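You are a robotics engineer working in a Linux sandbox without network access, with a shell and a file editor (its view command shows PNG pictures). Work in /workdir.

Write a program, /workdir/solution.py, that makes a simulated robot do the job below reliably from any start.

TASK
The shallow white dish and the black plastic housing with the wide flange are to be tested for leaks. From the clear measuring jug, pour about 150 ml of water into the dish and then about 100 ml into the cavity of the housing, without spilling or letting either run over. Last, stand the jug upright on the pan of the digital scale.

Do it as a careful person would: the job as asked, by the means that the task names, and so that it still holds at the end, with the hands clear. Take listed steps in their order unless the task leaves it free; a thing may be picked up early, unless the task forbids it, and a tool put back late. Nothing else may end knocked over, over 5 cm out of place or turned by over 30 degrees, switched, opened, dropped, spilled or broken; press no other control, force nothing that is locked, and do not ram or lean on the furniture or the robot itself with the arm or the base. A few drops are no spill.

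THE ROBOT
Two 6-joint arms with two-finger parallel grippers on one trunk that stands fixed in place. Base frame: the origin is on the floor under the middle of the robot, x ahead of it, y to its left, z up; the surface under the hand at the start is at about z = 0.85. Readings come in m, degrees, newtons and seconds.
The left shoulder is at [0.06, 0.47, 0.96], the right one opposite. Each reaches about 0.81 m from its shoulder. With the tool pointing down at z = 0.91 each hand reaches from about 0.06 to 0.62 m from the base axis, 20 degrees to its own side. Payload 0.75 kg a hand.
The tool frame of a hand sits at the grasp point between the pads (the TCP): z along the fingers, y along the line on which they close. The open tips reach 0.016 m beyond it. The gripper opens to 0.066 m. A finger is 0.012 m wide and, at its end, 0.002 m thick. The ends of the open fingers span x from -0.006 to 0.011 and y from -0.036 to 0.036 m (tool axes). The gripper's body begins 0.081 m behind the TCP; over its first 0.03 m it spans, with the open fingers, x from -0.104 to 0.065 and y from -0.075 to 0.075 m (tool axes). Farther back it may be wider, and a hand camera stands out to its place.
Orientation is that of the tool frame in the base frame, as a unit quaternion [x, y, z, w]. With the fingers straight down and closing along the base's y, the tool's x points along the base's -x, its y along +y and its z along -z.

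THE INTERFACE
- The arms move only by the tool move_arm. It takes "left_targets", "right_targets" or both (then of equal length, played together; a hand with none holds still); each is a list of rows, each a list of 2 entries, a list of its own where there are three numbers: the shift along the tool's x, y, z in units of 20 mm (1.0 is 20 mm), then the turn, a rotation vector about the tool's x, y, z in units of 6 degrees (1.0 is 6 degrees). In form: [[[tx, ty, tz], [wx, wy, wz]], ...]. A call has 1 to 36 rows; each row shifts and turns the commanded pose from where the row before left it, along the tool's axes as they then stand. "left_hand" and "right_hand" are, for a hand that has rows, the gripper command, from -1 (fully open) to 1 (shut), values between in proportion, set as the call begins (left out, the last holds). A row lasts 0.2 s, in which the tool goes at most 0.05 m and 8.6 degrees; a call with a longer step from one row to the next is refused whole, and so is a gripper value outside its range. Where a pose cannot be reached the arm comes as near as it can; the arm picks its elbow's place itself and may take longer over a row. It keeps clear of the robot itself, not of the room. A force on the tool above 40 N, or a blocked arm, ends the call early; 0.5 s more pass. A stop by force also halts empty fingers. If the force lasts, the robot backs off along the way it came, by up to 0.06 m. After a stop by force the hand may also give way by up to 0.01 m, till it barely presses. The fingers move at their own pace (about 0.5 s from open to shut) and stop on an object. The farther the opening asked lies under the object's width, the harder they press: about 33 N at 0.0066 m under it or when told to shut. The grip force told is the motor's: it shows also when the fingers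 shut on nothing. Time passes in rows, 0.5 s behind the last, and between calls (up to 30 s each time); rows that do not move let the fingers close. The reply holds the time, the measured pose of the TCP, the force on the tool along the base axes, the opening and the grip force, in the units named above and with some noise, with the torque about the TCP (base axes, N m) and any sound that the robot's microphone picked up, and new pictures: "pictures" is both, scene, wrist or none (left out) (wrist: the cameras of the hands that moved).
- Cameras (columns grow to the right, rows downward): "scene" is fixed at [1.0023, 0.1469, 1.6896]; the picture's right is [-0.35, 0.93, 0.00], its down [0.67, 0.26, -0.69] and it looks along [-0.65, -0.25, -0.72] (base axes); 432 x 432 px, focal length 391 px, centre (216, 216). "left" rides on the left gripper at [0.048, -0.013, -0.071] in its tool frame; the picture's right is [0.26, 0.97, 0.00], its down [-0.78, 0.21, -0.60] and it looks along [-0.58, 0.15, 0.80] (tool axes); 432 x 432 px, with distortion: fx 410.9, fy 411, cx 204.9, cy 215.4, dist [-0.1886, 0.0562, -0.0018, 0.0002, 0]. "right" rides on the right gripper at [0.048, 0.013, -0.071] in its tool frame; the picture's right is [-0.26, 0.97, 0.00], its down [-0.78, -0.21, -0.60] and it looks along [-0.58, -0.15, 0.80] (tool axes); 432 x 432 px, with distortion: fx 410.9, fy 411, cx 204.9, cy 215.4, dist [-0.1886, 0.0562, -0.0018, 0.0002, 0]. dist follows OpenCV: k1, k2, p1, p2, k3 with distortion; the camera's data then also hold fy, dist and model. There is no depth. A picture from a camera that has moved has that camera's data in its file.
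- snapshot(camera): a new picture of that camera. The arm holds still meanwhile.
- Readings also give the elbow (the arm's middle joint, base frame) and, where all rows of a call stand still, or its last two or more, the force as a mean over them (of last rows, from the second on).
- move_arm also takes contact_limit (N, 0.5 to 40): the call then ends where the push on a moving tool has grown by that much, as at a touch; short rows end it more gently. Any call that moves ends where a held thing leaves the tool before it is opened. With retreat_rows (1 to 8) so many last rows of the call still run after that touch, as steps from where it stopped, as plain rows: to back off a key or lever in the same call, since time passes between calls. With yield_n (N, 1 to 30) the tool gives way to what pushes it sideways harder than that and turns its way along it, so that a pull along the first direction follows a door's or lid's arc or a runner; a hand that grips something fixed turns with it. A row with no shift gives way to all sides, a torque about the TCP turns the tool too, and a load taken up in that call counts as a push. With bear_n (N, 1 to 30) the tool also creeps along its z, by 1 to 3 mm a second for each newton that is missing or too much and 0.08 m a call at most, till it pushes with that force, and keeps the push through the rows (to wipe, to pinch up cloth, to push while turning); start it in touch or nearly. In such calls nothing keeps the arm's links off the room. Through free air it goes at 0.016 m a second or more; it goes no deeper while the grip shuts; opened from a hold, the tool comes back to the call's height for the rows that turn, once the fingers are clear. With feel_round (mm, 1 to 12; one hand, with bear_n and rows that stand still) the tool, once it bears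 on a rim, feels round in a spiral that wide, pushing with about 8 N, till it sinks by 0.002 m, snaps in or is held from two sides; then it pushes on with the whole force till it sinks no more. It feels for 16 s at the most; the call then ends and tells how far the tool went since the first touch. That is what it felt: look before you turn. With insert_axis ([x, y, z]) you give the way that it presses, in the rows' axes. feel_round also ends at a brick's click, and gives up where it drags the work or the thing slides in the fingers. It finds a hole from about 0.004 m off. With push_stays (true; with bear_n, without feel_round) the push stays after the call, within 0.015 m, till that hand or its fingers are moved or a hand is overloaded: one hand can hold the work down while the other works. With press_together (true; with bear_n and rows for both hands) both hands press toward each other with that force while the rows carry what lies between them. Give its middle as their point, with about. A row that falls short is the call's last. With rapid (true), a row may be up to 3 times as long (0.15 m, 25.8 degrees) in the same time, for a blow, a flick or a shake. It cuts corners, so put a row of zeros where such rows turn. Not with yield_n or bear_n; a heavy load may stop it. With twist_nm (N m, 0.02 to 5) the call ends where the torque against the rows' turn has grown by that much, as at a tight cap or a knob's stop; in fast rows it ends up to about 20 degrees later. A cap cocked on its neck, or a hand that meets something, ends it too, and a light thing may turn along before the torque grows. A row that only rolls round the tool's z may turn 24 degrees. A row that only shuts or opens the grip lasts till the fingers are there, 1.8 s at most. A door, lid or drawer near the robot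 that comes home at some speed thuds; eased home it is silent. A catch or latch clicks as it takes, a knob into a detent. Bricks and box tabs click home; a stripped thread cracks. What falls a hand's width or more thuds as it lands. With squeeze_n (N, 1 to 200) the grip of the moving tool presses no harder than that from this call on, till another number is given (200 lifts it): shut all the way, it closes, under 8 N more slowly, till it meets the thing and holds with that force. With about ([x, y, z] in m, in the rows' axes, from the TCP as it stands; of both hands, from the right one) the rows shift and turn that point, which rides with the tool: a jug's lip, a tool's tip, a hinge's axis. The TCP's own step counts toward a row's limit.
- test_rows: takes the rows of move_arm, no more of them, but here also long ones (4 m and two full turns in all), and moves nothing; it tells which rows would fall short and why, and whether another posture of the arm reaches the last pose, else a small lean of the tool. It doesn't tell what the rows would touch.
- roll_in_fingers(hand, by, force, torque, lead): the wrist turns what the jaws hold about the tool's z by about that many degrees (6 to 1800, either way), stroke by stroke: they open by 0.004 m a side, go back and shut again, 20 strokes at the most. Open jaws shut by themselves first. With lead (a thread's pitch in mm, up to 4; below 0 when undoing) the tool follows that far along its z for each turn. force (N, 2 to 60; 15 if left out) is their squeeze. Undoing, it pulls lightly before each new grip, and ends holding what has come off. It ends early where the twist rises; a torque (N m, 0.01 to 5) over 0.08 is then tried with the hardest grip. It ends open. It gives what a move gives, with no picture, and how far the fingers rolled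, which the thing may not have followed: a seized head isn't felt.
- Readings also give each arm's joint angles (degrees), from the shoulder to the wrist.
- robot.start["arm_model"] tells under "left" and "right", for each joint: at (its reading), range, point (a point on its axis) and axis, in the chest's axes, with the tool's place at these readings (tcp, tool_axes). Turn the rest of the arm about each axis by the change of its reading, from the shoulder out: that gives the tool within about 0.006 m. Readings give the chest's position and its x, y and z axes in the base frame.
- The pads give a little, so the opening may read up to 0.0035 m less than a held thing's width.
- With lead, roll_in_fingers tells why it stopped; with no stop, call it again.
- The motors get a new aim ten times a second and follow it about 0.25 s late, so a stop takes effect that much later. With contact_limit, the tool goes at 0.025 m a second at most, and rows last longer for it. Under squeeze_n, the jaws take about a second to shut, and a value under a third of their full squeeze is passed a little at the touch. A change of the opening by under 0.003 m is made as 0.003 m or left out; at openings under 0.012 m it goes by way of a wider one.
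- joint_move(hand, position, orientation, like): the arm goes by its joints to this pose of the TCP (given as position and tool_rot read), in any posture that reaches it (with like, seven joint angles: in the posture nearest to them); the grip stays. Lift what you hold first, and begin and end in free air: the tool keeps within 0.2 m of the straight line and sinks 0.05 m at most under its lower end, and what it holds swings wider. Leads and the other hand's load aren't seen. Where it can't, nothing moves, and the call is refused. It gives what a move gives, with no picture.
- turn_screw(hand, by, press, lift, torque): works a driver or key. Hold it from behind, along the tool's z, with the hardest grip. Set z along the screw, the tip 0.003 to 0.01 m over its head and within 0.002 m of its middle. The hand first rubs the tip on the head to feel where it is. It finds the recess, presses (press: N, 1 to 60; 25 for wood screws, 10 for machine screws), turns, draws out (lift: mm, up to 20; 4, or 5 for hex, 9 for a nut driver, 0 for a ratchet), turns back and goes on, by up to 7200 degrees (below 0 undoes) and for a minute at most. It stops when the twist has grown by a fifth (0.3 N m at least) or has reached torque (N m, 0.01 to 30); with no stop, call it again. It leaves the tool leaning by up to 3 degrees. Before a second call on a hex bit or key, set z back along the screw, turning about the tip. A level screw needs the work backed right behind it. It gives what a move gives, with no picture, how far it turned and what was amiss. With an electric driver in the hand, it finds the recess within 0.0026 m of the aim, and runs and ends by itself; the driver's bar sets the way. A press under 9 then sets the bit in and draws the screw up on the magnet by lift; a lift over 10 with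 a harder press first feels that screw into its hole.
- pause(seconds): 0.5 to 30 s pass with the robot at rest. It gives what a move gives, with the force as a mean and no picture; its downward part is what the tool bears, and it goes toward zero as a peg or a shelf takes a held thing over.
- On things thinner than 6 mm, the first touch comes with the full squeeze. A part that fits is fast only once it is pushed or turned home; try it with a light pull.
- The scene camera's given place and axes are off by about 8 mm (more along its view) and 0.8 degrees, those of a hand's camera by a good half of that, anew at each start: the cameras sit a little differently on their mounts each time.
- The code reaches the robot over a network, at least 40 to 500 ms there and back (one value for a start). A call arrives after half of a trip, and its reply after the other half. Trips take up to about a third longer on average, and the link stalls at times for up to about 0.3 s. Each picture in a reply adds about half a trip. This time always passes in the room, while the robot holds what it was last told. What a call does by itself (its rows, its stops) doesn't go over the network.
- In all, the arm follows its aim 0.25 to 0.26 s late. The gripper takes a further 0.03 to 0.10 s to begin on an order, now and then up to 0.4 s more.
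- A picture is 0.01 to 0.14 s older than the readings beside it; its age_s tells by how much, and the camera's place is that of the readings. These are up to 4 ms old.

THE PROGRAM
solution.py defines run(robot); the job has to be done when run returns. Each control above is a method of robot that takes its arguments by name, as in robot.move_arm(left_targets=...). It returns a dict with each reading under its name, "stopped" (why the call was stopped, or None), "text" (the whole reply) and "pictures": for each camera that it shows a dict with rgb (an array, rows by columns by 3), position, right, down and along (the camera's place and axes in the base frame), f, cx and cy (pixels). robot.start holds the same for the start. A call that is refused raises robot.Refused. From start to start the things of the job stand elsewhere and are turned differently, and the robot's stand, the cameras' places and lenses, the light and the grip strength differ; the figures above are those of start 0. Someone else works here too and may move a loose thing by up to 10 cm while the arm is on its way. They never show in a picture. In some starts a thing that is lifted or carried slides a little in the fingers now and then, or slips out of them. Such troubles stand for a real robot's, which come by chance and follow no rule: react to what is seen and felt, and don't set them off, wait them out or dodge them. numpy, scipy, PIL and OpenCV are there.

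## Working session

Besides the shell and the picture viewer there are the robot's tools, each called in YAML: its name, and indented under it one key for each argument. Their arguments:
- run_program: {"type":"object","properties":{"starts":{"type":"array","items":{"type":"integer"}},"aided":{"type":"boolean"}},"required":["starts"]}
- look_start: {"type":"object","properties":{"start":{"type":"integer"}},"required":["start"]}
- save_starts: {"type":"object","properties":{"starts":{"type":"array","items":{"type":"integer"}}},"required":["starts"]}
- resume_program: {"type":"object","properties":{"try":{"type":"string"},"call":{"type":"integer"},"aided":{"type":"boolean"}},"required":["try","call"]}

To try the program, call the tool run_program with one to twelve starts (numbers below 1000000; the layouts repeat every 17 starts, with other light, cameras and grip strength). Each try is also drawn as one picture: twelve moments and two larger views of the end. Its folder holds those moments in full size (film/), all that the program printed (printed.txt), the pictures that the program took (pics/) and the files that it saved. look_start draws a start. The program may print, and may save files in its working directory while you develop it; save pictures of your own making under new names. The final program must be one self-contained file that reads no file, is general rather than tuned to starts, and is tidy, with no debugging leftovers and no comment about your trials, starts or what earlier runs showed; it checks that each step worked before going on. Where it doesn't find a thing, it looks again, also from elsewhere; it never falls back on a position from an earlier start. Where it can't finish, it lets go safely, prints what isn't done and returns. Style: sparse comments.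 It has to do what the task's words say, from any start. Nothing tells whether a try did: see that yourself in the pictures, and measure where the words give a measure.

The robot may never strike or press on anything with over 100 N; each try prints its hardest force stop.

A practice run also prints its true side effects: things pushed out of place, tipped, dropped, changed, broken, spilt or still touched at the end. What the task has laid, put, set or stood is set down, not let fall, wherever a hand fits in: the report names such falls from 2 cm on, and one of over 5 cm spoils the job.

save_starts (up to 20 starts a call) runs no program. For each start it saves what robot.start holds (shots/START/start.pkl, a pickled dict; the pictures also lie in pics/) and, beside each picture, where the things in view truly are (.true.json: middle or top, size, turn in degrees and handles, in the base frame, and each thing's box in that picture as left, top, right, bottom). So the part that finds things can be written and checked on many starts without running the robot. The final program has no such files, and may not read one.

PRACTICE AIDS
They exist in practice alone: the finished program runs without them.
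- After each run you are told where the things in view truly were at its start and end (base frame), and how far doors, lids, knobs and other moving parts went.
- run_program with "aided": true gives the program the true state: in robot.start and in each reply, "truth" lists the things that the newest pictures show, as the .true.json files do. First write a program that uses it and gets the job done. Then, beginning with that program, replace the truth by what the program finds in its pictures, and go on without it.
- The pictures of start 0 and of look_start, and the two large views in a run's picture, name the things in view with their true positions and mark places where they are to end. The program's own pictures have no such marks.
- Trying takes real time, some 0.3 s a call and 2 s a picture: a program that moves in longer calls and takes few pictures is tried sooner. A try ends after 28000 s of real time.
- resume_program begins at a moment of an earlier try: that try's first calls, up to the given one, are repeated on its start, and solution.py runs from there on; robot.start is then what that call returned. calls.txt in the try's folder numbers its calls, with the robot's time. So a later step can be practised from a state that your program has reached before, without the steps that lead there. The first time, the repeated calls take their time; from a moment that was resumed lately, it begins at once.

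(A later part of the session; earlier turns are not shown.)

```bash
cd /workdir && wc -l src/*.py && cat src/c_arms.py src/d_planning.py
```

```text
  112 src/a_geometry.py
  217 src/b2_things.py
  217 src/b_vision.py
  102 src/c_arms.py
  211 src/d_planning.py
  698 src/e_job.py
 1557 total


# ---------------------------------------------------------------- arms

SHOULDER = {"left": np.array([0.06, 0.47, 0.96]), "right": np.array([0.06, -0.47, 0.96])}
UPPER_ARM, FOREARM, HAND, ELBOW_BEND = 0.3059, 0.3, 0.2, 11.31
LOWEST = np.array([-175, -104, 2, -175, 0, -175.0])
HIGHEST = np.array([175, 70, 178, 175, 126, 175.0])
DOWN = np.diag([-1.0, 1, -1])
CAMERA = {
    side: frame(camera_axes([0.256 * s, 0.967, 0], [-0.776, 0.206 * s, -0.596], [-0.576, 0.153 * s, 0.803]),
                [0.048, -0.013 * s, -0.071])
    for side, s in (("left", 1), ("right", -1))}


class Failure(Exception):
    """A step could not be done."""


class Setback(Failure):
    """A step went wrong in a way that a fresh attempt may mend."""


def joints(side, poses):
    """Joint angles for tool poses, the six angles being NaN out of reach."""
    wrist = poses[..., :3, 3] - HAND * poses[..., :3, 2] - SHOULDER[side]
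    out, far = norm(wrist[..., :2], axis=-1), norm(wrist, axis=-1)
    with np.errstate(invalid="ignore"):
        lift = np.arccos((UPPER_ARM ** 2 + far ** 2 - FOREARM ** 2) / (2 * UPPER_ARM * far))
        bend = np.arccos((far ** 2 - UPPER_ARM ** 2 - FOREARM ** 2) / (2 * UPPER_ARM * FOREARM))
    swing = np.degrees(np.arctan2(wrist[..., 1], wrist[..., 0]))
    upper, bend = np.degrees(np.arctan2(out, wrist[..., 2]) - lift), np.degrees(bend)
    rest = np.swapaxes(rot_z(swing) @ rot_y(upper + bend), -1, -2) @ poses[..., :3, :3]
    hand = np.degrees([np.arctan2(rest[..., 1, 2], rest[..., 0, 2]), np.arccos(np.clip(rest[..., 2, 2], -1, 1)),
                       np.arctan2(rest[..., 2, 1], -rest[..., 2, 0])])
    return np.stack([swing, upper - ELBOW_BEND, bend + ELBOW_BEND, *hand], -1)


def links(side, q):
    """Elbow, wrist and tool pose for joint angles."""
    swing = rot_z(q[..., 0])
    forearm = swing @ rot_y(q[..., 1] + q[..., 2])
    elbow = SHOULDER[side] + UPPER_ARM * (swing @ rot_y(q[..., 1] + ELBOW_BEND))[..., 2]
    wrist = elbow + FOREARM * forearm[..., 2]
    rotation = forearm @ rot_z(q[..., 3]) @ rot_y(q[..., 4]) @ rot_z(q[..., 5])
    return elbow, wrist, frame(rotation, wrist + HAND * rotation[..., 2])


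def leeway(q, loaded):
    """Degrees left before a joint's end, a straight wrist, or an elbow so stretched that friction reads as force."""
    room = np.minimum(q - LOWEST - [0, 0, 42 if loaded else 33, 0, 10, 0], HIGHEST - q)
    return np.nan_to_num(room.min(-1), nan=-99)


def eased(a, b, speed, turning):
    """Poses from a to b, a row apart, that start and end gently."""
    shift, angle = distance(a, b)
    count = int(np.ceil(1.5 * max(shift / speed, angle / turning, 1e-6)))
    share = np.arange(1, count + 1) / count
    return blend(a, b, share * share * (3 - 2 * share))


class Arm:
    def __init__(self, robot, side):
        self.robot, self.side = robot, side
        self.read(robot.start)
        self.aim = self.pose.copy()

    def read(self, reply):
        self.pose = frame(Rotation.from_quat(reply[self.side + "_tool_rot"]).as_matrix(),
                          reply[self.side + "_position"])
        self.width = reply[self.side + "_gripper_width"]

    def follow(self, poses, **options):
        """Command the poses, one row each."""
        poses = list(poses)
        while poses:
            rows = []
            for pose in poses[:36]:
                step = inv(self.aim) @ pose
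                rows.append([(step[:3, 3] / 0.02).tolist(), (np.degrees(turn_of(step[:3, :3])) / 6).tolist()])
                self.aim = pose
            poses = poses[36:]
            reply = self.robot.move_arm(**{self.side + "_targets": rows}, **options)
            self.read(reply)
            if reply["stopped"] or "out of reach" in reply["text"]:
                self.aim = self.pose.copy()
                raise Setback(f"the {self.side} arm was stopped ({reply['stopped'] or 'out of reach'})")

    def line(self, goal, speed=0.02, turning=5.0, **options):
        self.follow(eased(self.aim, goal, speed, turning), **options)

    def settle(self, goal, within=0.0015, degrees=0.6, tries=3):
        """Lead the soft joints until the readings agree with the goal."""
        for _ in range(tries):
            shift, angle = distance(self.pose, goal)
            if shift < within and angle < degrees:
                break
            self.line(self.aim @ inv(self.pose) @ goal, 0.008, 2.0)

    def grip(self, opening):
        self.follow([self.aim] * 4, **{self.side + "_hand": 1 - opening / 0.033})


# ---------------------------------------------------------------- planning

JUG_HULL = np.vstack([circle(0.051, 0, 8), circle(0.055, 0.05, 8), circle(0.058, 0.1, 8),
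                      circle(0.06, 0.144, 8), [LIP, [0, 0, 0], [0.1, 0, 0.03], [0.1, 0, 0.13]]])
# Balls (x, y, z, radius) that cover a hand, in tool axes.
HAND_HULL = np.array([[x, y * side, z, r] for side in (1, -1) for x, y, z, r in (
    (0, 0.026, 0.008, 0.008), (0, 0.035, -0.04, 0.016), (0.04, 0.03, -0.1, 0.026),
    (0, 0.055, -0.1, 0.022), (-0.078, 0.02, -0.1, 0.028))] + [[0, 0, -0.15, 0.045]])
LINK_RADII = np.r_[HAND_HULL[:, 3], 0.045, 0.04, 0.04, 0.04, 0.05, 0.05]
PLATE = 0.833
DISPLACED = 0.1
# Boxes (low corner, high corner): the robot's base plate, the bench and the rig at its back.
FURNITURE = np.array([[[-1, -1, 0], [0.21, 1, PLATE]], [[0.22, -1, 0], [2, 1, TABLE]],
                      [[-0.14, -0.04, 0], [-0.06, 0.04, 2]], [[0.6, -0.04, 0], [2, 1, 0.98]],
                      [[0.745, -1, 0], [2, 1, 0.95]], [[0.585, -0.7, 0], [0.75, -0.45, 2]],
                      [[0.64, -0.7, 1.14], [0.8, -0.25, 2]]])


def arm_hull(side, q):
    elbow, wrist, tool = links(side, q)
    rest = [wrist + share * (elbow - wrist) for share in (0, 0.25, 0.5, 0.75, 1)]
    rest.append((elbow + SHOULDER[side]) / 2)
    return np.concatenate([apply(tool, HAND_HULL[:, :3]), np.stack(rest, -2)], -2)


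class Room:
    """What an arm must keep clear of: furniture, drums (x, y, radius, top) and balls."""

    def __init__(self, side, drums, balls):
        self.side, self.drums, self.balls = side, drums, balls

    def gap(self, points, radii, wider):
        x, y, z = np.moveaxis(points.astype(np.float32), -1, 0)
        gaps = []
        for cx, cy, radius, top in self.drums:
            aside = np.hypot(x - cx, y - cy) - radius
            gaps.append(np.maximum(np.minimum(aside, np.maximum(aside - wider, radii + 0.015)), z - top))
        for low, high in FURNITURE:
            beyond = [np.maximum(a - v, v - b) for v, a, b in zip((x, y, z), low, high)]
            gaps.append(np.maximum(np.maximum(beyond[0], beyond[1]), beyond[2]))
        gaps += [np.sqrt((x - cx) ** 2 + (y - cy) ** 2 + (z - cz) ** 2) - radius - 0.02
                 for cx, cy, cz, radius in self.balls]
        return (np.min(gaps, 0) - radii).min(-1)

    def safety(self, q, jug=None, wider=0.0):
        """1 with room to spare, under 0 where a posture is barred. Drums may have moved by wider."""
        gap = self.gap(arm_hull(self.side, np.nan_to_num(q)), LINK_RADII, wider)
        if jug is not None:
            gap = np.minimum(gap, self.gap(apply(jug, JUG_HULL), 0.0, wider))
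        return np.minimum(np.minimum(leeway(q, jug is not None) / 15, gap / 0.03), 1)

    def safety_along(self, tools, jug=None, wider=0.0):
        """The same for runs of tool poses, which must not make a joint jump."""
        q = joints(self.side, tools)
        jumps = np.nan_to_num(np.abs(np.diff(q, axis=-2, prepend=q[..., :1, :]))).max(-1)
        return np.minimum(self.safety(q, jug, wider), (60 - jumps) / 15)


def bezier(corners, share):
    s = share[:, None]
    return np.hstack([(1 - s) ** 3, 3 * s * (1 - s) ** 2, 3 * s * s * (1 - s), s ** 3]) @ corners


def route(start, goals, spread, safety):
    """Corners of a smooth, safe and short curve from start to one of the goals, or None."""
    random, share = np.random.default_rng(0), np.linspace(0, 1, 31)
    best, lowest = None, np.inf
    for goal in goals:
        straight = centre = np.linspace(start, goal, 4)
        for width in (0, 1.0, 0.7, 0.4):
            corners = np.repeat(centre[None], 80 if width else 1, 0)
            corners[1:, 1:3] += random.normal(size=corners[1:, 1:3].shape) * spread * width
            safe = safety(bezier(corners, share))
            lack = np.minimum(safe[0, [0, -1]] - 0.25, 0)
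            floor = 0.15 + np.minimum(lack[0] * (1 - share / 0.4), lack[1] * (1 - (1 - share) / 0.4)).clip(None, 0)
            detour = norm((corners - straight) / spread, axis=(1, 2))
            cost = np.mean((1 - safe) ** 2, 1) + 0.02 * detour + 5 * np.maximum(floor - safe, 0).max(1)
            index = np.argmin(cost)
            centre = corners[index]
            total = cost[index] + 0.03 * norm((goal - start) / spread)
            if np.all(safe[index] > floor) and total < lowest:
                best, lowest = centre, total
            if np.mean((1 - safe[index]) ** 2) < 0.03 and np.all(safe[index] > floor):
                break
    return best


def paced(poses_at, speed, turning):
    """Poses along a curve, a row apart, that start and end gently."""
    share = np.linspace(0, 1, 101)
    poses = poses_at(share)
    steps = inv(poses[:-1]) @ poses[1:]
    rows = np.maximum(norm(steps[:, :3, 3], axis=1) / speed,
                      np.degrees(norm(turn_of(steps[:, :3, :3]), axis=1)) / turning)
    rows = np.r_[0, np.cumsum(rows + 1e-6)]
    count = int(rows[-1]) + 4
    ramp = np.minimum(np.minimum(np.arange(1, count + 1), np.arange(count, 0, -1)), 4)
    return poses_at(np.interp(np.cumsum(ramp) / ramp.sum() * rows[-1], rows, share))


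def jug_at(state):
    """Jug poses from x and y of the rim's middle, the foot's lowest z, yaw, roll and tilt."""
    x, y, low, yaw, roll, tilt = np.moveaxis(state, -1, 0)
    rotation = rot_z(yaw) @ rot_x(roll) @ rot_y(-tilt)
    top = rotation @ RIM
    dip = 0.051 * norm(rotation[..., 2, :2], axis=-1)
    return frame(rotation, np.stack([x - top[..., 0], y - top[..., 1], low + dip], -1))


def state_of(jug):
    yaw, roll, pitch = Rotation.from_matrix(jug[:3, :3]).as_euler("ZXY", degrees=True)
    return np.r_[apply(jug, RIM)[:2], jug[2, 3] - 0.051 * norm(jug[2, :2]), yaw, roll, -pitch]


def rim_grip(around, lean):
    """The tool in the jug's axes as it pinches the wall beside the handle, leaning toward the spout."""
    side = np.sign(around)
    rotation = rot_z(around) @ rot_y(4.3) @ rot_x(-side * lean) @ rot_z(-90 * side) @ DOWN
    middle = rot_z(around) @ [0.0568, 0, 0.123]
    return frame(rotation, middle + (0.022 / np.cos(np.radians(lean)) - 0.016) * rotation[:, 2])


def aimed(side, eye, target, roll):
    """Tool poses that put the hand's camera at eye, looking at target."""
    along = unit(target - eye)
    down = unit([0, 0, 1] - along * along[..., 2:])
    axes = np.stack([np.cross(down, along), down, along], -1)
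    return frame(axes @ rot_z(roll), eye) @ inv(CAMERA[side])


def unhidden(eyes, points, centres, radii):
    """Whether each point shows to an eye past the balls."""
    rays, balls = points - eyes[..., None, :], centres - eyes[..., None, :]
    dots, lengths = rays @ np.swapaxes(balls, -1, -2), np.sum(rays ** 2, -1)[..., None]
    share = np.clip(dots / lengths, 0, 1)
    return np.all(np.sum(balls ** 2, -1)[..., None, :] + share * (share * lengths - 2 * dots) > radii ** 2, -1)


def in_sight(lens, tools, points, balls=np.zeros((0, 4))):
    """For each tool pose, the share of the points that its camera sees past the fingers and the balls."""
    cameras = tools @ CAMERA[lens.camera]
    row, col, _ = lens.pixels(lens.project(apply(inv(cameras), points)))
    shown = np.clip(cv2.distanceTransform(lens.free, cv2.DIST_L2, 3)[row, col] / 35, 0, 1)
    return np.mean(shown * unhidden(cameras[:, :3, 3], points, balls[:, :3], balls[:, 3]), 1)


def lip_shows(eyes, jugs, hulls):
    """From 0 to 1, how well the lip shows past the arm that holds the jug and past the jug's own wall."""
    ahead = np.sum(unit(eyes - apply(jugs, LIP)) * jugs[..., :3, 2], -1)
    return unhidden(eyes, apply(jugs, NEAR_LIP), hulls, LINK_RADII + 0.015).mean(-1) * np.clip(0.5 + 2.5 * ahead, 0, 1)


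def levelled(fit, surface=TABLE):
    """The fitted pose, turned about the hand till the thing stands upright."""
    if fit.view.camera == "scene":
        eye, middle = fit.view.pose[:3, 3], fit.pose[:3, 3]
        return frame(rot_z(heading(fit.pose[:3, 0])), eye + (middle - eye) * (eye[2] - surface) / (eye - middle)[2])
    hand = (fit.view.pose @ inv(CAMERA[fit.view.camera]))[:3, 3]
    return frame(turn(np.cross(fit.pose[:3, 2], [0, 0, 1])), hand) @ shifted(fit.pose, -hand)


def plumb(fit):
    """The fitted jug, turned till its water lies level."""
    normal = fit.pose[:3, :3] @ unit([-fit.shape[1], -fit.shape[2], 1])
    return frame(turn(np.cross(normal, [0, 0, 1])) @ fit.pose[:3, :3], fit.pose[:3, 3])


# ---------------------------------------------------------------- pouring

# Millilitres that stay in the jug at a tilt, in degrees.
TILTS = np.array([45, 50, 55.5, 58.5, 61.5, 64.5, 67.5, 70.5, 73.5, 76.5, 79.5, 82.5])
KEPT = np.array([632, 523, 397, 330, 267, 208, 156, 110, 70, 38, 14, 2])


def tilt_for(volume):
    return np.interp(-volume, -KEPT, TILTS)


@dataclass
class Vessel:
    """A thing to pour into: the lip stays lead short of its mouth, the jug's wall clear above its top."""
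    kind: Kind
    amount: float
    lead: float
    overhang: float
    clear: float
    leeways: tuple
    headroom: float
    pace: float

    def poses(self, mouth, course, tilts):
        tilts = np.asarray(tilts, float)
        sin, cos = np.sin(np.radians(tilts)), np.cos(np.radians(tilts))
        dip = np.maximum(LIP[2] * cos - 0.02 * sin, 0.01) * np.minimum(self.overhang / (LIP[2] * sin), 1)
        lip = mouth - self.lead * toward(course) + np.multiply.outer(self.kind.top + self.clear + dip, [0, 0, 1])
        rotation = rot_z(course + 180) @ rot_y(-tilts)
        return frame(rotation, lip - rotation @ LIP)


@dataclass
class Plan:
    """The spot to pour at and the course, the way that the spout points."""
    mouth: np.ndarray
    course: float
    merit: float


VESSELS = (Vessel(DISH, 150, 0.0, 0.2, 0.028, (0, 0.015, 0.03, 0.04), 0.0, 0.4),
           Vessel(HOUSING, 100, 0.012, 0.075, 0.012, (0,), 0.03, 0.25))
```

```bash
cd /workdir && cat src/e_job.py
```

```text
# ---------------------------------------------------------------- the job

BENCH = frame(origin=[0.485, -0.06, TABLE])
STAND = np.array([0.115, 0, PLATE])
UP = np.array([0, 0, 1.0])
OTHER = {"left": "right", "right": "left"}
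# Ways to hold the jug: the hand, degrees round the rim from the handle, and the fingers' lean.
HOLDS = [(side, way * around, lean) for side in OTHER for way in (-1, 1)
         for around, lean in ((35, 0), (35, 12), (35, 24), (57, 35))]
COMFORTABLE = 0.45
CLOSE_ENOUGH = 8
# The jug may truly be tipped this many degrees farther than the arm reads.
TILT_DOUBT = 5.0
HOVER = 5.0
# The first water shows this many degrees before the tilt at which the level would stay.
FIRST_DROPS = 0.6
LIP_ERRORS = grid(*[around(0.06, 0.002)] * 3)


@dataclass
class Post:
    """A place from which the free hand reads the level, and what its camera's pose is off by there."""
    tool: np.ndarray
    correction: np.ndarray = None


def rest_pose(side):
    return frame(DOWN, [0.27, 0.9 * SHOULDER[side][1], 1.15])


def step_back(course):
    return 0.015 * UP - 0.045 * toward(course)


def grip_of(hold):
    return rim_grip(*hold[1:])


class Job:
    def __init__(self, robot):
        self.robot = robot
        self.arms = {side: Arm(robot, side) for side in OTHER}
        self.lenses = {side: View(robot.start["pictures"][side], side) for side in OTHER}
        self.places = {}
        self.drift = np.zeros(3)
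        self.hold = self.grip = self.first_grip = self.volume = self.aiming = self.skew = self.home = None
        self.gauged = False
        self.posts = {}
        self.first_picture = View(robot.start["pictures"]["scene"], "scene")

    @property
    def holder(self):
        return self.arms[self.hold[0]]

    @property
    def observer(self):
        return self.arms[OTHER[self.hold[0]]]

    @property
    def way(self):
        return self.hold[0], self.grip

    @property
    def free_sides(self):
        return [side for side in OTHER if not self.hold or side != self.hold[0]]

    # ------------------------------------------------------------ moving

    def balls(self, side):
        arm = self.arms[side]
        return np.c_[arm_hull(side, np.nan_to_num(joints(side, arm.aim))), LINK_RADII]

    def room(self, side, bare=False):
        """What that arm must avoid; bare leaves out the jug and the other arm."""
        drums = [(*pose[:2, 3], kind.radius, pose[2, 3] + kind.top)
                 for kind, pose in self.places.items() if not (bare and kind is JUG)]
        if len(self.places) + bool(self.hold) < 4 and not bare:
            drums.append((*BENCH[:2, 3], 0.65, TABLE + JUG.top))
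        balls = [] if bare else list(self.balls(OTHER[side]))
        if self.hold and self.hold[0] != side and not bare:
            balls += [(*apply(self.holder.aim @ inv(self.grip), z * UP), 0.075) for z in (0.04, 0.11)]
        return Room(side, drums, balls)

    def travel(self, arm, goal):
        if np.all(np.less(distance(arm.aim, goal), (0.001, 0.3))):
            return
        room, start = self.room(arm.side), joints(arm.side, arm.aim)
        corners = route(start, [joints(arm.side, goal)], np.array([15, 20, 20, 20, 20, 20.0]),
                        lambda q: room.safety(q, wider=DISPLACED))
        if corners is None:
            raise Setback(f"no free way for the {arm.side} arm")
        arm.follow(paced(lambda share: links(arm.side, bezier(corners, share))[2], 0.045, 8),
                   **{arm.side + "_hand": -1})

    def rest(self, arm):
        self.travel(arm, rest_pose(arm.side))

    def carry(self, goal):
        arm, grip = self.holder, self.grip
        start, end = state_of(arm.aim @ inv(grip)), state_of(goal)
        end[3] = start[3] + wrap(end[3] - start[3])
        other_way = end - [0, 0, 0, 360 * np.sign(end[3] - start[3]), 0, 0]
        steepest = max(start[5], end[5], 25)

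        def safety(states):
            jugs = jug_at(states)
            return np.minimum(room.safety_along(jugs @ grip, jugs, DISPLACED),
                              (steepest + 2 - np.abs(states[..., 5])) / 2)

        for make_way in (False, True):
            if make_way:
                self.rest(self.observer)
            room = self.room(arm.side)
            corners = route(start, [end, other_way], np.array([0.08, 0.08, 0.05, 30, 1e-3, 10]), safety)
            if corners is not None and (make_way or safety(bezier(corners, np.linspace(0, 1, 25))).min() > 0.1):
                break
        if corners is None:
            raise Setback("no free way for the jug")
        arm.follow(paced(lambda share: jug_at(bezier(corners, share)) @ grip, 0.028, 7))
        self.check_grip()

    def check_grip(self):
        if not 0.0012 < self.holder.width < 0.009:
            raise Setback("the jug is not between the fingers")

    # ------------------------------------------------------------ looking

    def view(self, camera):
        return View(self.robot.snapshot(camera=camera)["pictures"][camera], camera)

    def vantages(self, side, points, elevations, aways, wish=None, apart=0.3, count=3):
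        """Tool poses, best first and unlike each other, from which that hand's camera sees the points."""
        middle = (points.min(0) + points.max(0)) / 2
        cells = grid(range(0, 360, 15), elevations, aways, range(0, 360, 20))
        ways = (rot_z(cells[:, 0]) @ rot_y(-cells[:, 1]))[..., 0]
        tools = aimed(side, middle + cells[:, 2:3] * ways, middle, cells[:, 3])
        q = joints(side, tools)
        safety = self.room(side).safety(q)
        if not np.any(safety > 0.3):
            return []
        cells, ways, tools, q, safety = (a[safety > 0.3] for a in (cells, ways, tools, q, safety))
        scores = (4 * in_sight(self.lenses[side], tools, points, self.balls(OTHER[side])) + 0.5 * safety
                  - np.abs(cells[:, 1] - elevations[0]) / 60 - 3 * np.abs(cells[:, 2] - aways[0])
                  - np.abs(q - joints(side, self.arms[side].aim)).max(1) / 500)
        if wish:
            scores += wish(ways)
        return list(tools[peaks(scores, ways, count, apart)])

    def look(self, side, tool):
        self.travel(self.arms[side], tool)
        return self.view(side)

    def seen_from_above(self, kind, guess, half):
        """Fits of a thing in the scene picture that are worth a closer look, as poses with their quality."""
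        fits = search(self.view("scene"), kind, shifted(guess, self.drift), (*half, 0))
        return [(shifted(levelled(fit), -self.drift), fit.quality) for fit in fits if fit.quality > 0.6 * kind.sure]

    def settled(self, view, kind, guess, half):
        """The place of a thing that a hand's camera shows near a guess, standing on what is under it; or None."""
        for fit in search(view, kind, guess, half, lean=5 * (kind.name == JUG.name)):
            found = fit.quality > kind.sure
            if kind is JUG and fit.quality > 0.5:
                whole = fit_water(fit, 0)
                found = fit.quality + whole.support[1:].mean() > 1.05
                fit = whole if whole.support.min() > 0.4 else fit
            place = levelled(fit)
            height = place[2, 3] - (self.surface_under(place) if kind.name == JUG.name else TABLE)
            if found and abs(height) < (0.019 if kind is JUG else 0.035):
                return shifted(place, (np.clip(height, -0.005, 0.005) * (kind is JUG) - height) * UP)
        return None

    def seen_by_hand(self, kind, spot):
        """A thing near a spot as the nearest free hand's camera sees it, or None."""
        side = min(self.free_sides, key=lambda side: norm(spot - SHOULDER[side]))
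        if not self.hold:
            self.make_way(OTHER[side], spot)
        points = spot + np.vstack([circle(0.06, 0, 8), circle(kind.radius, kind.top, 12)])
        for tool in self.vantages(side, points, (55, 45, 65), (0.35, 0.41))[:2]:
            place = self.settled(self.look(side, tool), kind, frame(origin=spot), (0.15, 0.15, 0.03))
            if place is not None:
                return place
        return None

    def survey(self):
        for kind in (JUG, SCALE, DISH, HOUSING):
            fit = search(self.first_picture, kind, BENCH, (0.215, 0.56, 0))[0]
            if fit.quality > kind.sure:
                self.places[kind] = levelled(fit)
        for kind in (JUG, SCALE, DISH, HOUSING):
            if kind not in self.places:
                self.find(kind)
        self.home = self.places[JUG][:3, 3]

    def find(self, kind):
        """Look where the thing was, then where the scene picture hints, then all over the bench."""
        last = [self.places[kind][:3, 3]] if kind in self.places else []

        def spots():
            yield from last
            yield from (pose[:3, 3] for pose, _ in self.seen_from_above(kind, BENCH, (0.215, 0.56)))
            yield from (np.array([x, y, TABLE]) for x in (0.38, 0.56) for y in (-0.42, -0.21, 0, 0.21, 0.4))

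        if kind is not JUG:
            for pose, quality in self.seen_from_above(kind, BENCH, (0.215, 0.56))[:1]:
                if quality > kind.sure:
                    self.places[kind] = pose
                    return
        for spot in spots():
            place = self.seen_by_hand(kind, spot)
            if place is not None:
                self.places[kind] = place
                return
        raise Failure(f"the {kind.name} was not found")

    def make_way(self, side, spot):
        if min(norm(ball[:2] - spot[:2]) for ball in self.balls(side)) < 0.35:
            self.rest(self.arms[side])

    # ------------------------------------------------------------ taking and leaving the jug

    def ease_standing(self, side, grip, jugs):
        """How well that hand and grip take or leave a jug that stands at these poses."""
        room, lifted = self.room(side, bare=True), shifted(jugs, 0.065 * UP)
        return np.minimum(room.safety(joints(side, jugs @ grip)), room.safety(joints(side, lifted @ grip), lifted))

    def best_standing(self, spot, *ways):
        """The turn of the jug on a spot that suits all these hands and grips, and how well it does."""
        yaws = np.arange(0, 360, 10.0)
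        jugs = frame(rot_z(yaws), spot)
        ease = np.min([self.ease_standing(*way, jugs) for way in ways], 0)
        turning = np.abs(wrap(yaws - state_of(self.jug())[3])) if self.hold else 0
        index = np.argmax(ease - turning / 1000)
        return ease[index], jugs[index]

    def jug(self):
        return self.holder.pose @ inv(self.grip)

    def has_slid(self):
        if self.first_grip is None:
            return False
        now, first = self.grip[2], self.first_grip[2]
        return now[3] - first[3] > 0.009 or angle_between(now[:3], first[:3]) > 9

    def take_up(self, merit):
        """Get the jug firmly into the hand and grip that suit best what comes next."""
        def suits(enough):
            return self.hold and not self.has_slid() and merit(*self.way) > enough

        if suits(COMFORTABLE):
            return
        merits = {hold: merit(hold[0], grip_of(hold)) for hold in HOLDS}
        worth = {hold: min(merits[hold], 0.75) - 0.006 * hold[2] + 0.05 * (hold == self.hold) for hold in HOLDS}
        best = max(worth, key=worth.get)
        if merits[best] < 0.05:
            raise Failure("the place is out of reach")
        tried = []
        for _ in range(8):
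            if suits(np.clip(merits[best] - 0.25, 0.04, COMFORTABLE)):
                return
            if self.hold:
                self.set_down(self.best_standing(STAND, self.way, (best[0], grip_of(best)))[1])
            ease = {hold: self.ease_standing(hold[0], grip_of(hold), self.places[JUG]) for hold in HOLDS}
            usable = [hold for hold in HOLDS if ease[hold] > 0.25]
            if not usable:
                raise Failure("the jug is out of reach")
            tried.append(max(usable, key=lambda hold: max(worth[hold], -0.3) + 0.3 * ease[hold] - 0.002 * hold[2]
                             - 0.3 * max(tried.count(hold) - 1, 0)))
            self.pick(tried[-1])
        raise Setback("no suitable grip on the jug")

    def sight_jug(self, hold):
        """Look at the standing jug from close by, with the hand turned much as it will grip."""
        (side, round_rim, lean), known = hold, self.places[JUG]
        cells = grid(around(0.14, 0.02), around(0.14, 0.02), (0.09, 0.11, 0.14), (0, 1, 2))
        grips = np.array([rim_grip(round_rim, share * lean) for share in (1, 0.6, 0.2)])
        shifts = cells[:, :3]
        tools = shifted(known @ grips[cells[:, 3].astype(int)], shifts)
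        scores = (in_sight(self.lenses[side], tools, apply(known, RIM_LINE[::3])) - norm(shifts, axis=1)
                  + 3 * np.minimum(self.room(side).safety(joints(side, tools)) - 0.4, 0) - 0.003 * lean * cells[:, 3])
        for tool in tools[peaks(scores, shifts, 2, 0.06)]:
            place = self.settled(self.look(side, tool), JUG, known, (0.07, 0.07, 0.025))
            if place is not None:
                self.places[JUG] = place
                return True
        return False

    def pick(self, hold):
        """Take the jug by its rim. Comes back empty-handed if the jug stands elsewhere than thought."""
        arm, grip = self.arms[hold[0]], grip_of(hold)
        self.make_way(OTHER[arm.side], self.places[JUG][:3, 3])
        for glance in range(2):
            thought = self.places[JUG]
            if not self.sight_jug(hold):
                return self.find(JUG)
            standing = self.places[JUG]
            shift, angle = distance(standing, thought)
            if shift > 0.05 or angle > 25:
                return
            before = self.scene_drift(standing)
            above = shifted(standing @ grip, 0.075 * UP)
            self.travel(arm, above)
            arm.settle(above, 0.004, 2.0, 1)
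            after = self.scene_drift(standing)
            if before is None or after is None:
                unmoved = (glance and shift < 0.01) or self.rim_is_below(arm, standing)
            else:
                unmoved = norm(after - before) < 0.007
            if unmoved:
                break
        else:
            return
        for drift in (before, after):
            if drift is not None:
                self.places = {kind: shifted(pose, self.drift - drift) for kind, pose in self.places.items()}
                self.drift = drift
        arm.line(arm.aim @ inv(arm.pose) @ standing @ grip, 0.015)
        arm.settle(standing @ grip, 0.004, 2.0, 1)
        arm.grip(0.0)
        self.hold, self.grip, self.first_grip, self.gauged = hold, grip, None, False
        del self.places[JUG]
        self.check_grip()
        arm.line(shifted(arm.aim, 0.065 * UP), 0.012)
        self.check_grip()

    def rim_is_below(self, arm, standing):
        fit = search(self.view(arm.side), JUG, standing, (0.01, 0.01, 0.01), 1, range(1))[0]
        return fit.support[0] > 0.55 and norm(apply(fit.pose, RIM) - apply(standing, RIM)) < 0.02

    def scene_drift(self, standing):
< truncated lines 332-419 >
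...lace = self.places[vessel.kind][:3, 3]
        tilts = np.linspace(tilt_for(volume) - TILT_DOUBT - HOVER, tilt_for(volume - vessel.amount) + TILT_DOUBT, 7)
        courses, leeways = grid(np.arange(0, 360, 10.0), vessel.leeways).T
        inward, ways = unit((SHOULDER[side] - place) * [1, 1, 0]), toward(courses)
        mouths = place + leeways[:, None] * (inward - np.minimum(ways @ inward, 0)[:, None] * ways)
        jugs = np.array([vessel.poses(mouth, course, tilts) for mouth, course in zip(mouths, courses)])
        if vessel.kind is HOUSING:
            backed = shifted(jugs[:, 0], step_back(courses) + vessel.headroom * UP)
            jugs = np.concatenate([backed[:, None], jugs], 1)
        q = joints(side, jugs @ grip)
        safety = self.room(side, bare=True).safety_along(jugs @ grip, shifted(jugs, 0.02 * UP))
        merit = np.minimum(safety.min(1), 0.8) - np.maximum(np.nan_to_num(np.ptp(q, axis=1).max(1)) - 40, 0) / 200
        if vessel.kind is HOUSING:
            watchers = place + 0.29 * toward(heading(SHOULDER[OTHER[side]] - place) + np.array([-25, 0, 25])) + 0.33 * UP
            hulls = arm_hull(side, np.nan_to_num(q))
            for eyes in (watchers, [self.first_picture.pose[:3, 3]]):
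                merit -= 0.5 * (1 - np.max([lip_shows(eye, jugs, hulls).mean(1) for eye in eyes], 0))
        change = np.abs(wrap(courses - former.course)) if former else 0
        index = np.argmax(merit + 0.2 * safety.mean(1) - 10 * leeways - np.minimum(change, 40) / 200)
        return Plan(mouths[index], courses[index], merit[index] - 4 * leeways[index])

    def check_places(self, target):
        """Look whether the target, or the housing that could be in the way, has been moved."""
        view = self.view("scene")
        for kind in dict.fromkeys((target, HOUSING)):
            known = self.places[kind][:3, 3]
            fit = max((search(view, kind, frame(origin=known + self.drift), (half, half, 0))[0] for half in (0, 0.13)),
                      key=lambda fit: fit.quality)
            place, allowed = shifted(levelled(fit), -self.drift), 0.012 if kind is target else 0.03
            if fit.quality < (0.45 if norm(place[:3, 3] - known) < allowed else kind.sure):
                if kind is not target:
                    continue
                place, allowed = self.seen_by_hand(kind, known), 0.03
                if place is None:
                    raise Setback(f"the {kind.name} was lost from sight")
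            if norm(place[:3, 3] - known) > allowed:
                self.places[kind] = place
                raise Setback(f"the {kind.name} has been moved")

    def housing_skew(self, views):
        """What takes the places that the arm knows to those that a camera sees, going by the housing; or None."""
        known, fixed = self.places[HOUSING], views[0].camera == "scene"
        guess, half = (shifted(known, self.drift), (0.01, 0.01, 0)) if fixed else (known, (0.06, 0.06, 0.04))
        fit = max((search(view, HOUSING, guess, half, 2, lean=5 * (not fixed))[0] for view in views),
                  key=lambda fit: fit.quality)
        known, seen = known @ FLANGE, fit.pose @ FLANGE
        lean = np.zeros(3) if fixed else np.cross(known[:3, 2], seen[:3, 2])
        if fit.quality < (0.5 if fixed else 0.7) or norm(lean) > 0.17:
            return None
        return frame(turn(lean), seen[:3, 3]) @ frame(origin=-known[:3, 3])

    def sight_lip(self, course, expected):
        """For each camera that can tell, its line of sight and how well each of LIP_ERRORS suits its pictures."""
        arm, pictures, jugs, sightings = self.holder, [], [], []
        for way in (1, -1):
            arm.line(shifted(arm.aim, way * step_back(course)), 0.012)
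            pictures.append([self.view(camera) for camera in ("scene", self.observer.side)])
            jugs.append(shifted(self.jug(), expected))
        lip, hand = apply(jugs[1], LIP), arm_hull(arm.side, np.nan_to_num(joints(arm.side, arm.pose))) + expected
        for views in zip(*pictures):
            skew = self.skew = self.housing_skew(views)
            if skew is not None:
                chart = lip_chart(views, skew @ jugs, np.c_[apply(skew, hand), LINK_RADII + 0.008])
                places = views[1].locate(apply(skew, lip + LIP_ERRORS))
                sightings.append((unit(apply(skew, lip) - views[1].pose[:3, 3]),
                                  map_coordinates(chart, places.T[::-1], order=1)))
        return sightings

    def lip_error(self, course, expected):
        """How far the lip truly lies off its read place, where two lines of sight meet."""
        jug, hull = shifted(self.jug(), expected), self.balls(self.holder.side)[:, :3] + expected
        points = np.vstack([apply(jug, NEAR_LIP), apply(self.places[HOUSING] @ FLANGE, circle(0.07, 0, 12))])
        scene = unit(self.first_picture.pose[:3, 3] - points.mean(0))

        def wish(ways):
            return 2 * lip_shows(points.mean(0) + 0.36 * ways, jug, hull) - 3 * np.maximum(ways @ scene - 0.4, 0)

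        sightings = []
        for tool in self.vantages(self.observer.side, points, (42, 50, 34, 58), (0.36, 0.33, 0.42), wish, 0.45):
            self.travel(self.observer, tool)
            sightings += self.sight_lip(course, expected)
            meetings = []
            for (ray, scores), (other_ray, other_scores) in combinations(sightings, 2):
                index = np.argmax(scores + other_scores)
                both = scores[index], other_scores[index]
                if ray @ other_ray < 0.85 and min(both) > 0.45 and scores.max() + other_scores.max() < sum(both) + 0.15:
                    meetings.append((sum(both), index))
            if meetings:
                return expected + LIP_ERRORS[max(meetings)[1]]
        raise Setback("the lip could not be made out over the housing")

    def aim_lip(self, course, above):
        """Bring the lip to where it would be with the tool above the housing, till a fresh look confirms it."""
        arm = self.holder
        for _ in range(4):
            arm.settle(shifted(above, -self.aiming), 0.003, 1.5, 1)
            expected, self.aiming = self.aiming, self.lip_error(course, self.aiming)
            if norm(self.aiming - expected) < 0.01:
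                return
        raise Setback("the lip could not be brought over the housing")

    def lookout(self, vessel, plan):
        """A watch on the vessel, or None if no camera has a clear view of where the water will come."""
        place, black = self.places[vessel.kind], vessel.kind is HOUSING
        if black:
            if self.skew is None:
                return None
            view, skew, inside = self.view(self.observer.side), self.skew, apply(place @ FLANGE, ring(0.04, -0.005))
            path = plan.mouth + grid([-0.01, 0, 0.01], [-0.01, 0, 0.01], [0.05, 0.06, 0.07])
        else:
            view, skew, inside = self.view("scene"), frame(origin=self.drift), apply(place, ring(0.085, 0))
            path = plan.mouth + grid(around(0.03, 0.015), around(0.03, 0.015), [0]) + 0.015 * toward(plan.course)
        lookout, path = Lookout(view, apply(skew, inside), black), apply(skew, path)
        hand = apply(skew, self.balls(self.holder.side)[:, :3])
        shown = lookout.plain[view.pixels(view.locate(path))[:2]] & unhidden(view.pose[:3, 3], path, hand, LINK_RADII)
        return lookout if shown.mean() > 0.35 else None

    def pour(self, vessel, plan, goal, lag, watch):
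        """Tip the jug over the vessel till goal is left in it, and back. It trails its read tilt by lag at least."""
        arm, onset = self.holder, tilt_for(self.volume)
        hover = onset + lag - HOVER

        def tools(tilts):
            return shifted(vessel.poses(plan.mouth, plan.course, tilts), -self.aiming) @ self.grip

        above = shifted(tools(hover), vessel.headroom * UP)
        self.carry(above @ inv(self.grip))
        self.check_places(vessel.kind)
        if vessel.kind is HOUSING:
            self.aim_lip(plan.course, shifted(above, self.aiming))
        arm.line(arm.aim @ inv(arm.pose) @ tools(hover), 0.012, 3.0)
        arm.settle(tools(hover), 0.002, 1.0, 2)
        self.check_grip()
        lead, asked, self.gauged = arm.aim @ inv(arm.pose), onset + lag - 1.5, False
        try:
            arm.follow(lead @ tools(np.linspace(hover, asked, 5)))
            lookout = watch and self.lookout(vessel, plan)
            last = onset + max(lag, TILT_DOUBT) + 5 if vessel.kind is HOUSING else tilt_for(goal) + lag - 0.5
            while lookout and asked < last:
                before, asked = tilt_of(self.jug()), asked + 0.5
                arm.follow([lead @ tools(asked)])
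                if lookout.sees_water(self.view(lookout.camera)):
                    lag = max(lag, (before + tilt_of(self.jug())) / 2 + FIRST_DROPS - onset)
                    break
            for caution in (0.4, 0, 0, 0):
                short = tilt_for(goal) + lag - tilt_of(self.jug()) - caution
                if short > 0.2:
                    asked += short
                    arm.follow(lead @ tools(np.linspace(asked - short, asked, int(short / vessel.pace) + 2)[1:]))
            arm.follow([arm.aim] * 12)
            return arm.pose
        finally:
            reached = min(tilt_of(inv(lead) @ arm.aim @ inv(self.grip)), asked)
            arm.follow(lead @ tools(np.r_[np.arange(reached, hover, -2.0), [hover] * 2]))

    def fill(self, vessel):
        """Pour in steps that do not overshoot, learning from each level how far the jug trails its read tilt."""
        first = hold = None
        shaken, pours = False, 0
        for _ in range(22):
            try:
                if shaken:
                    self.recover()
                    self.find(vessel.kind)
                    hold, shaken = None, False
                if self.hold and not self.gauged:
                    self.measure()
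                if first and self.gauged and first - self.volume > vessel.amount - CLOSE_ENOUGH - min(pours, 5):
                    print(f"{vessel.kind.name}: {first - self.volume:.0f} ml")
                    return
                self.take_up(lambda *way: self.pour_plan(vessel, *way, first or self.volume or 330).merit)
                if not self.gauged:
                    continue
                first = first or self.volume
                if first < vessel.amount:
                    raise Failure("there is too little water")
                if hold != self.hold:
                    hold, lag, plan, self.aiming = self.hold, -TILT_DOUBT, None, np.zeros(3)
                former, plan, before = plan, self.pour_plan(vessel, *self.way, first, plan), self.grip
                if former:
                    lag = max(lag - abs(wrap(plan.course - former.course)) / 15, -TILT_DOUBT)
                watch = vessel.kind is HOUSING or first - self.volume < CLOSE_ENOUGH
                top = self.pour(vessel, plan, first - vessel.amount, lag, watch)
                pours += 1
                self.measure()
                reached = min(tilt_of(top @ inv(self.grip)), tilt_of(top @ inv(before)))
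                lag = max(lag, reached - tilt_for(self.volume))
            except Setback as setback:
                print(f"again: {setback}")
                shaken = True
        raise Failure("too many attempts")

    def recover(self):
        """Bring the jug back upright over the stand, or open a hand that has lost it."""
        if self.hold and not 0.0012 < self.holder.width < 0.009:
            self.release()
        if self.hold:
            arm, self.gauged = self.holder, False
            away = 0.01 * UP + 0.008 * unit((SHOULDER[arm.side] - arm.aim[:3, 3]) * [1, 1, 0])
            arm.follow(shifted(arm.aim, np.outer([1, 2, 3, 3.7, 4], away)))
            self.make_way(self.observer.side, STAND)
            self.carry(shifted(self.best_standing(STAND, self.way)[1], 0.045 * UP))

    def stand_on_scale(self):
        def standing(*way):
            return self.best_standing(apply(self.places[SCALE], PAN), way)

        for attempt in range(6):
            try:
                if attempt:
                    self.recover()
                    self.find(SCALE)
                if self.hold and not self.gauged:
                    self.measure()
                self.take_up(lambda *way: standing(*way)[0])
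                arm, goal = self.holder, standing(*self.way)[1]
                self.make_way(self.observer.side, goal[:3, 3])
                self.carry(shifted(goal, 0.05 * UP))
                self.check_places(SCALE)
                self.lower(goal)
                self.release()
                self.rest(arm)
                self.check_places(SCALE)
                if self.on_pan():
                    return
                raise Setback("the jug does not stand on the pan")
            except Setback as setback:
                print(f"again: {setback}")
        raise Failure("too many attempts")

    def on_pan(self):
        left = self.places[JUG]
        fit = search(self.view("scene"), WEIGHED, shifted(left, self.drift), (0.03, 0.03, 0), 2, range(-16, 17, 8))[0]
        if fit.quality > WEIGHED.sure:
            place = shifted(levelled(fit, left[2, 3]), -self.drift)
        else:
            place = self.seen_by_hand(WEIGHED, left[:3, 3])
        if place is None:
            self.find(JUG)
        else:
            self.places[JUG] = frame(left[:3, :3], place[:3, 3])
        return np.abs(apply(inv(self.places[SCALE]), self.places[JUG][:3, 3]) - PAN)[:2].max() < 0.04

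    def give_up(self):
        def set_aside():
            if self.hold:
                spots = (self.home, apply(self.places[SCALE], PAN), STAND)
                standings = [self.best_standing(spot, self.way) for spot in spots]
                self.set_down(max(standings, key=lambda standing: min(standing[0], 0.2))[1])

        def let_go():
            if self.hold and self.jug()[2, 3] < self.surface_under(self.jug()) + 0.035:
                self.release()

        def withdraw():
            for arm in self.arms.values():
                if not self.hold:
                    self.rest(arm)

        for step in (self.recover, set_aside, let_go, withdraw):
            try:
                step()
            except (Failure, self.robot.Refused) as failure:
                print(f"while letting go: {failure}")


def run(robot):
    job = Job(robot)
    steps = [("finding the things", job.survey),
             ("pouring into the dish", lambda: job.fill(VESSELS[0])),
             ("pouring into the housing", lambda: job.fill(VESSELS[1])),
             ("standing the jug on the scale", job.stand_on_scale)]
    for index, (_, step) in enumerate(steps):
        try:
            step()
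        except (Failure, robot.Refused) as failure:
            job.give_up()
            print(f"Not done ({failure}): " + ", ".join(name for name, _ in steps[index:]))
            return
    print("Done.")
```

```bash
cd /workdir && sed -n 328,424p src/e_job.py
```

```text
        fit = search(self.view(arm.side), JUG, standing, (0.01, 0.01, 0.01), 1, range(1))[0]
        return fit.support[0] > 0.55 and norm(apply(fit.pose, RIM) - apply(standing, RIM)) < 0.02

    def scene_drift(self, standing):
        """How far the scene camera sees the standing jug off the place that the arm knows, or None."""
        surface = self.surface_under(standing)
        guess = shifted(standing, (surface - standing[2, 3]) * UP)
        fit = search(self.view("scene"), JUG, guess, (0.04, 0.04, 0), 2, range(-16, 17, 8))[0]
        if fit.quality < 0.55:
            return None
        eye, rim = fit.view.pose[:3, 3], apply(fit.pose, RIM)
        return eye + (rim - eye) * (eye[2] - surface - RIM[2]) / (eye - rim)[2] - apply(guess, RIM)

    def lower(self, standing):
        """Let the held jug down in short steps till the hand no longer follows."""
        arm, stalls = self.holder, 0
        arm.settle(shifted(standing, 0.032 * UP) @ self.grip, 0.004, 1.5, 1)
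        arm.line(shifted(arm.aim, -0.009 * UP), 0.006)
        for _ in range(9):
            before = arm.pose[2, 3]
            arm.line(shifted(arm.aim, -0.007 * UP), 0.004)
            stalls = stalls + 1 if before - arm.pose[2, 3] < 0.0035 else 0
            if stalls > (self.jug()[2, 3] > standing[2, 3] + 0.014):
                return
        raise Setback("the jug did not come to rest")

    def surface_under(self, jug):
        if SCALE in self.places and np.all(np.abs(apply(inv(self.places[SCALE]), jug[:3, 3])[:2]) < [0.085, 0.11]):
            return TABLE + SCALE.top
        return PLATE if jug[0, 3] < 0.21 else TABLE

    def release(self):
        arm, left = self.holder, self.jug()
        arm.grip(0.066)
        self.hold = None
        self.places[JUG] = frame(rot_z(heading(left[:3, 0])), [*left[:2, 3], self.surface_under(left)])
        arm.line(shifted(arm.pose, 0.09 * UP))

    def set_down(self, standing):
        self.make_way(self.observer.side, standing[:3, 3])
        self.carry(shifted(standing, 0.045 * UP))
        self.lower(standing)
        self.release()

    # ------------------------------------------------------------ measuring and pouring

    def measure(self):
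        """Hold the jug upright before the other hand's camera. Read the level and how the jug sits in the fingers."""
        arm, side = self.holder, self.observer.side
        inward = heading(STAND - SHOULDER[arm.side])
        shown = frame(rot_z(inward + 180 - self.hold[1]), STAND + 0.045 * UP)
        if self.posts.get(self.hold):
            self.travel(self.observer, self.posts[self.hold][0].tool)
        self.carry(shown)
        arm.settle(shown @ self.grip, 0.004, 1.5, 1)
        if not self.posts.get(self.hold):
            points = apply(shown, np.vstack([circle(0.05, 0, 8), circle(0.07, RIM[2], 12)]))
            tools = self.vantages(side, points, (40, 35, 45), (0.29, 0.33), lambda ways: 3 * ways @ toward(inward))
            self.posts[self.hold] = [Post(tool) for tool in tools]
        readings = []
        for post in self.posts[self.hold]:
            guess = self.jug() if post.correction is None else inv(post.correction) @ self.jug()
            rim = search(self.look(side, post.tool), JUG, guess, (0.04, 0.04, 0.035), 4, range(-16, 17, 8), 10)[0]
            fit = fit_water(rim, 16)
            if fit.support.mean() > 0.66 and fit.support.min() > 0.4:
                readings.append((post, fit))
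        if not readings:
            del self.posts[self.hold]
            raise Setback("the water level could not be read")
        self.volume, self.gauged = np.median([volume_at(fit.shape[0]) for _, fit in readings]), True
        self.follow_slide(readings)

    def follow_slide(self, readings):
        """The first readings take the jug's lean from the water; later ones tell how it has moved since."""
        tool = self.holder.pose
        seen = [post.correction @ fit.pose for post, fit in readings if post.correction is not None]
        if seen:
            jug = mean_pose(seen)
        else:
            jug = mean_pose([plumb(fit) for _, fit in readings])
            pinched = rot_z(heading(self.jug()[:3, 0]) - heading(jug[:3, 0])) @ self.grip[:3, 3]
            jug = shifted(jug, tool[:3, 3] - apply(jug, pinched))
        for post, fit in readings:
            if post.correction is None:
                post.correction = jug @ inv(fit.pose)
        self.grip = inv(jug) @ tool
        if self.first_grip is None:
            self.first_grip = self.grip

    def pour_plan(self, vessel, side, grip, volume, former=None):
        """The best way to pour from that volume with that grip. A wide vessel is poured into on its near side."""
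        place = self.places[vessel.kind][:3, 3]
        tilts = np.linspace(tilt_for(volume) - TILT_DOUBT - HOVER, tilt_for(volume - vessel.amount) + TILT_DOUBT, 7)
        courses, leeways = grid(np.arange(0, 360, 10.0), vessel.leeways).T
        inward, ways = unit((SHOULDER[side] - place) * [1, 1, 0]), toward(courses)
        mouths = place + leeways[:, None] * (inward - np.minimum(ways @ inward, 0)[:, None] * ways)
        jugs = np.array([vessel.poses(mouth, course, tilts) for mouth, course in zip(mouths, courses)])
```

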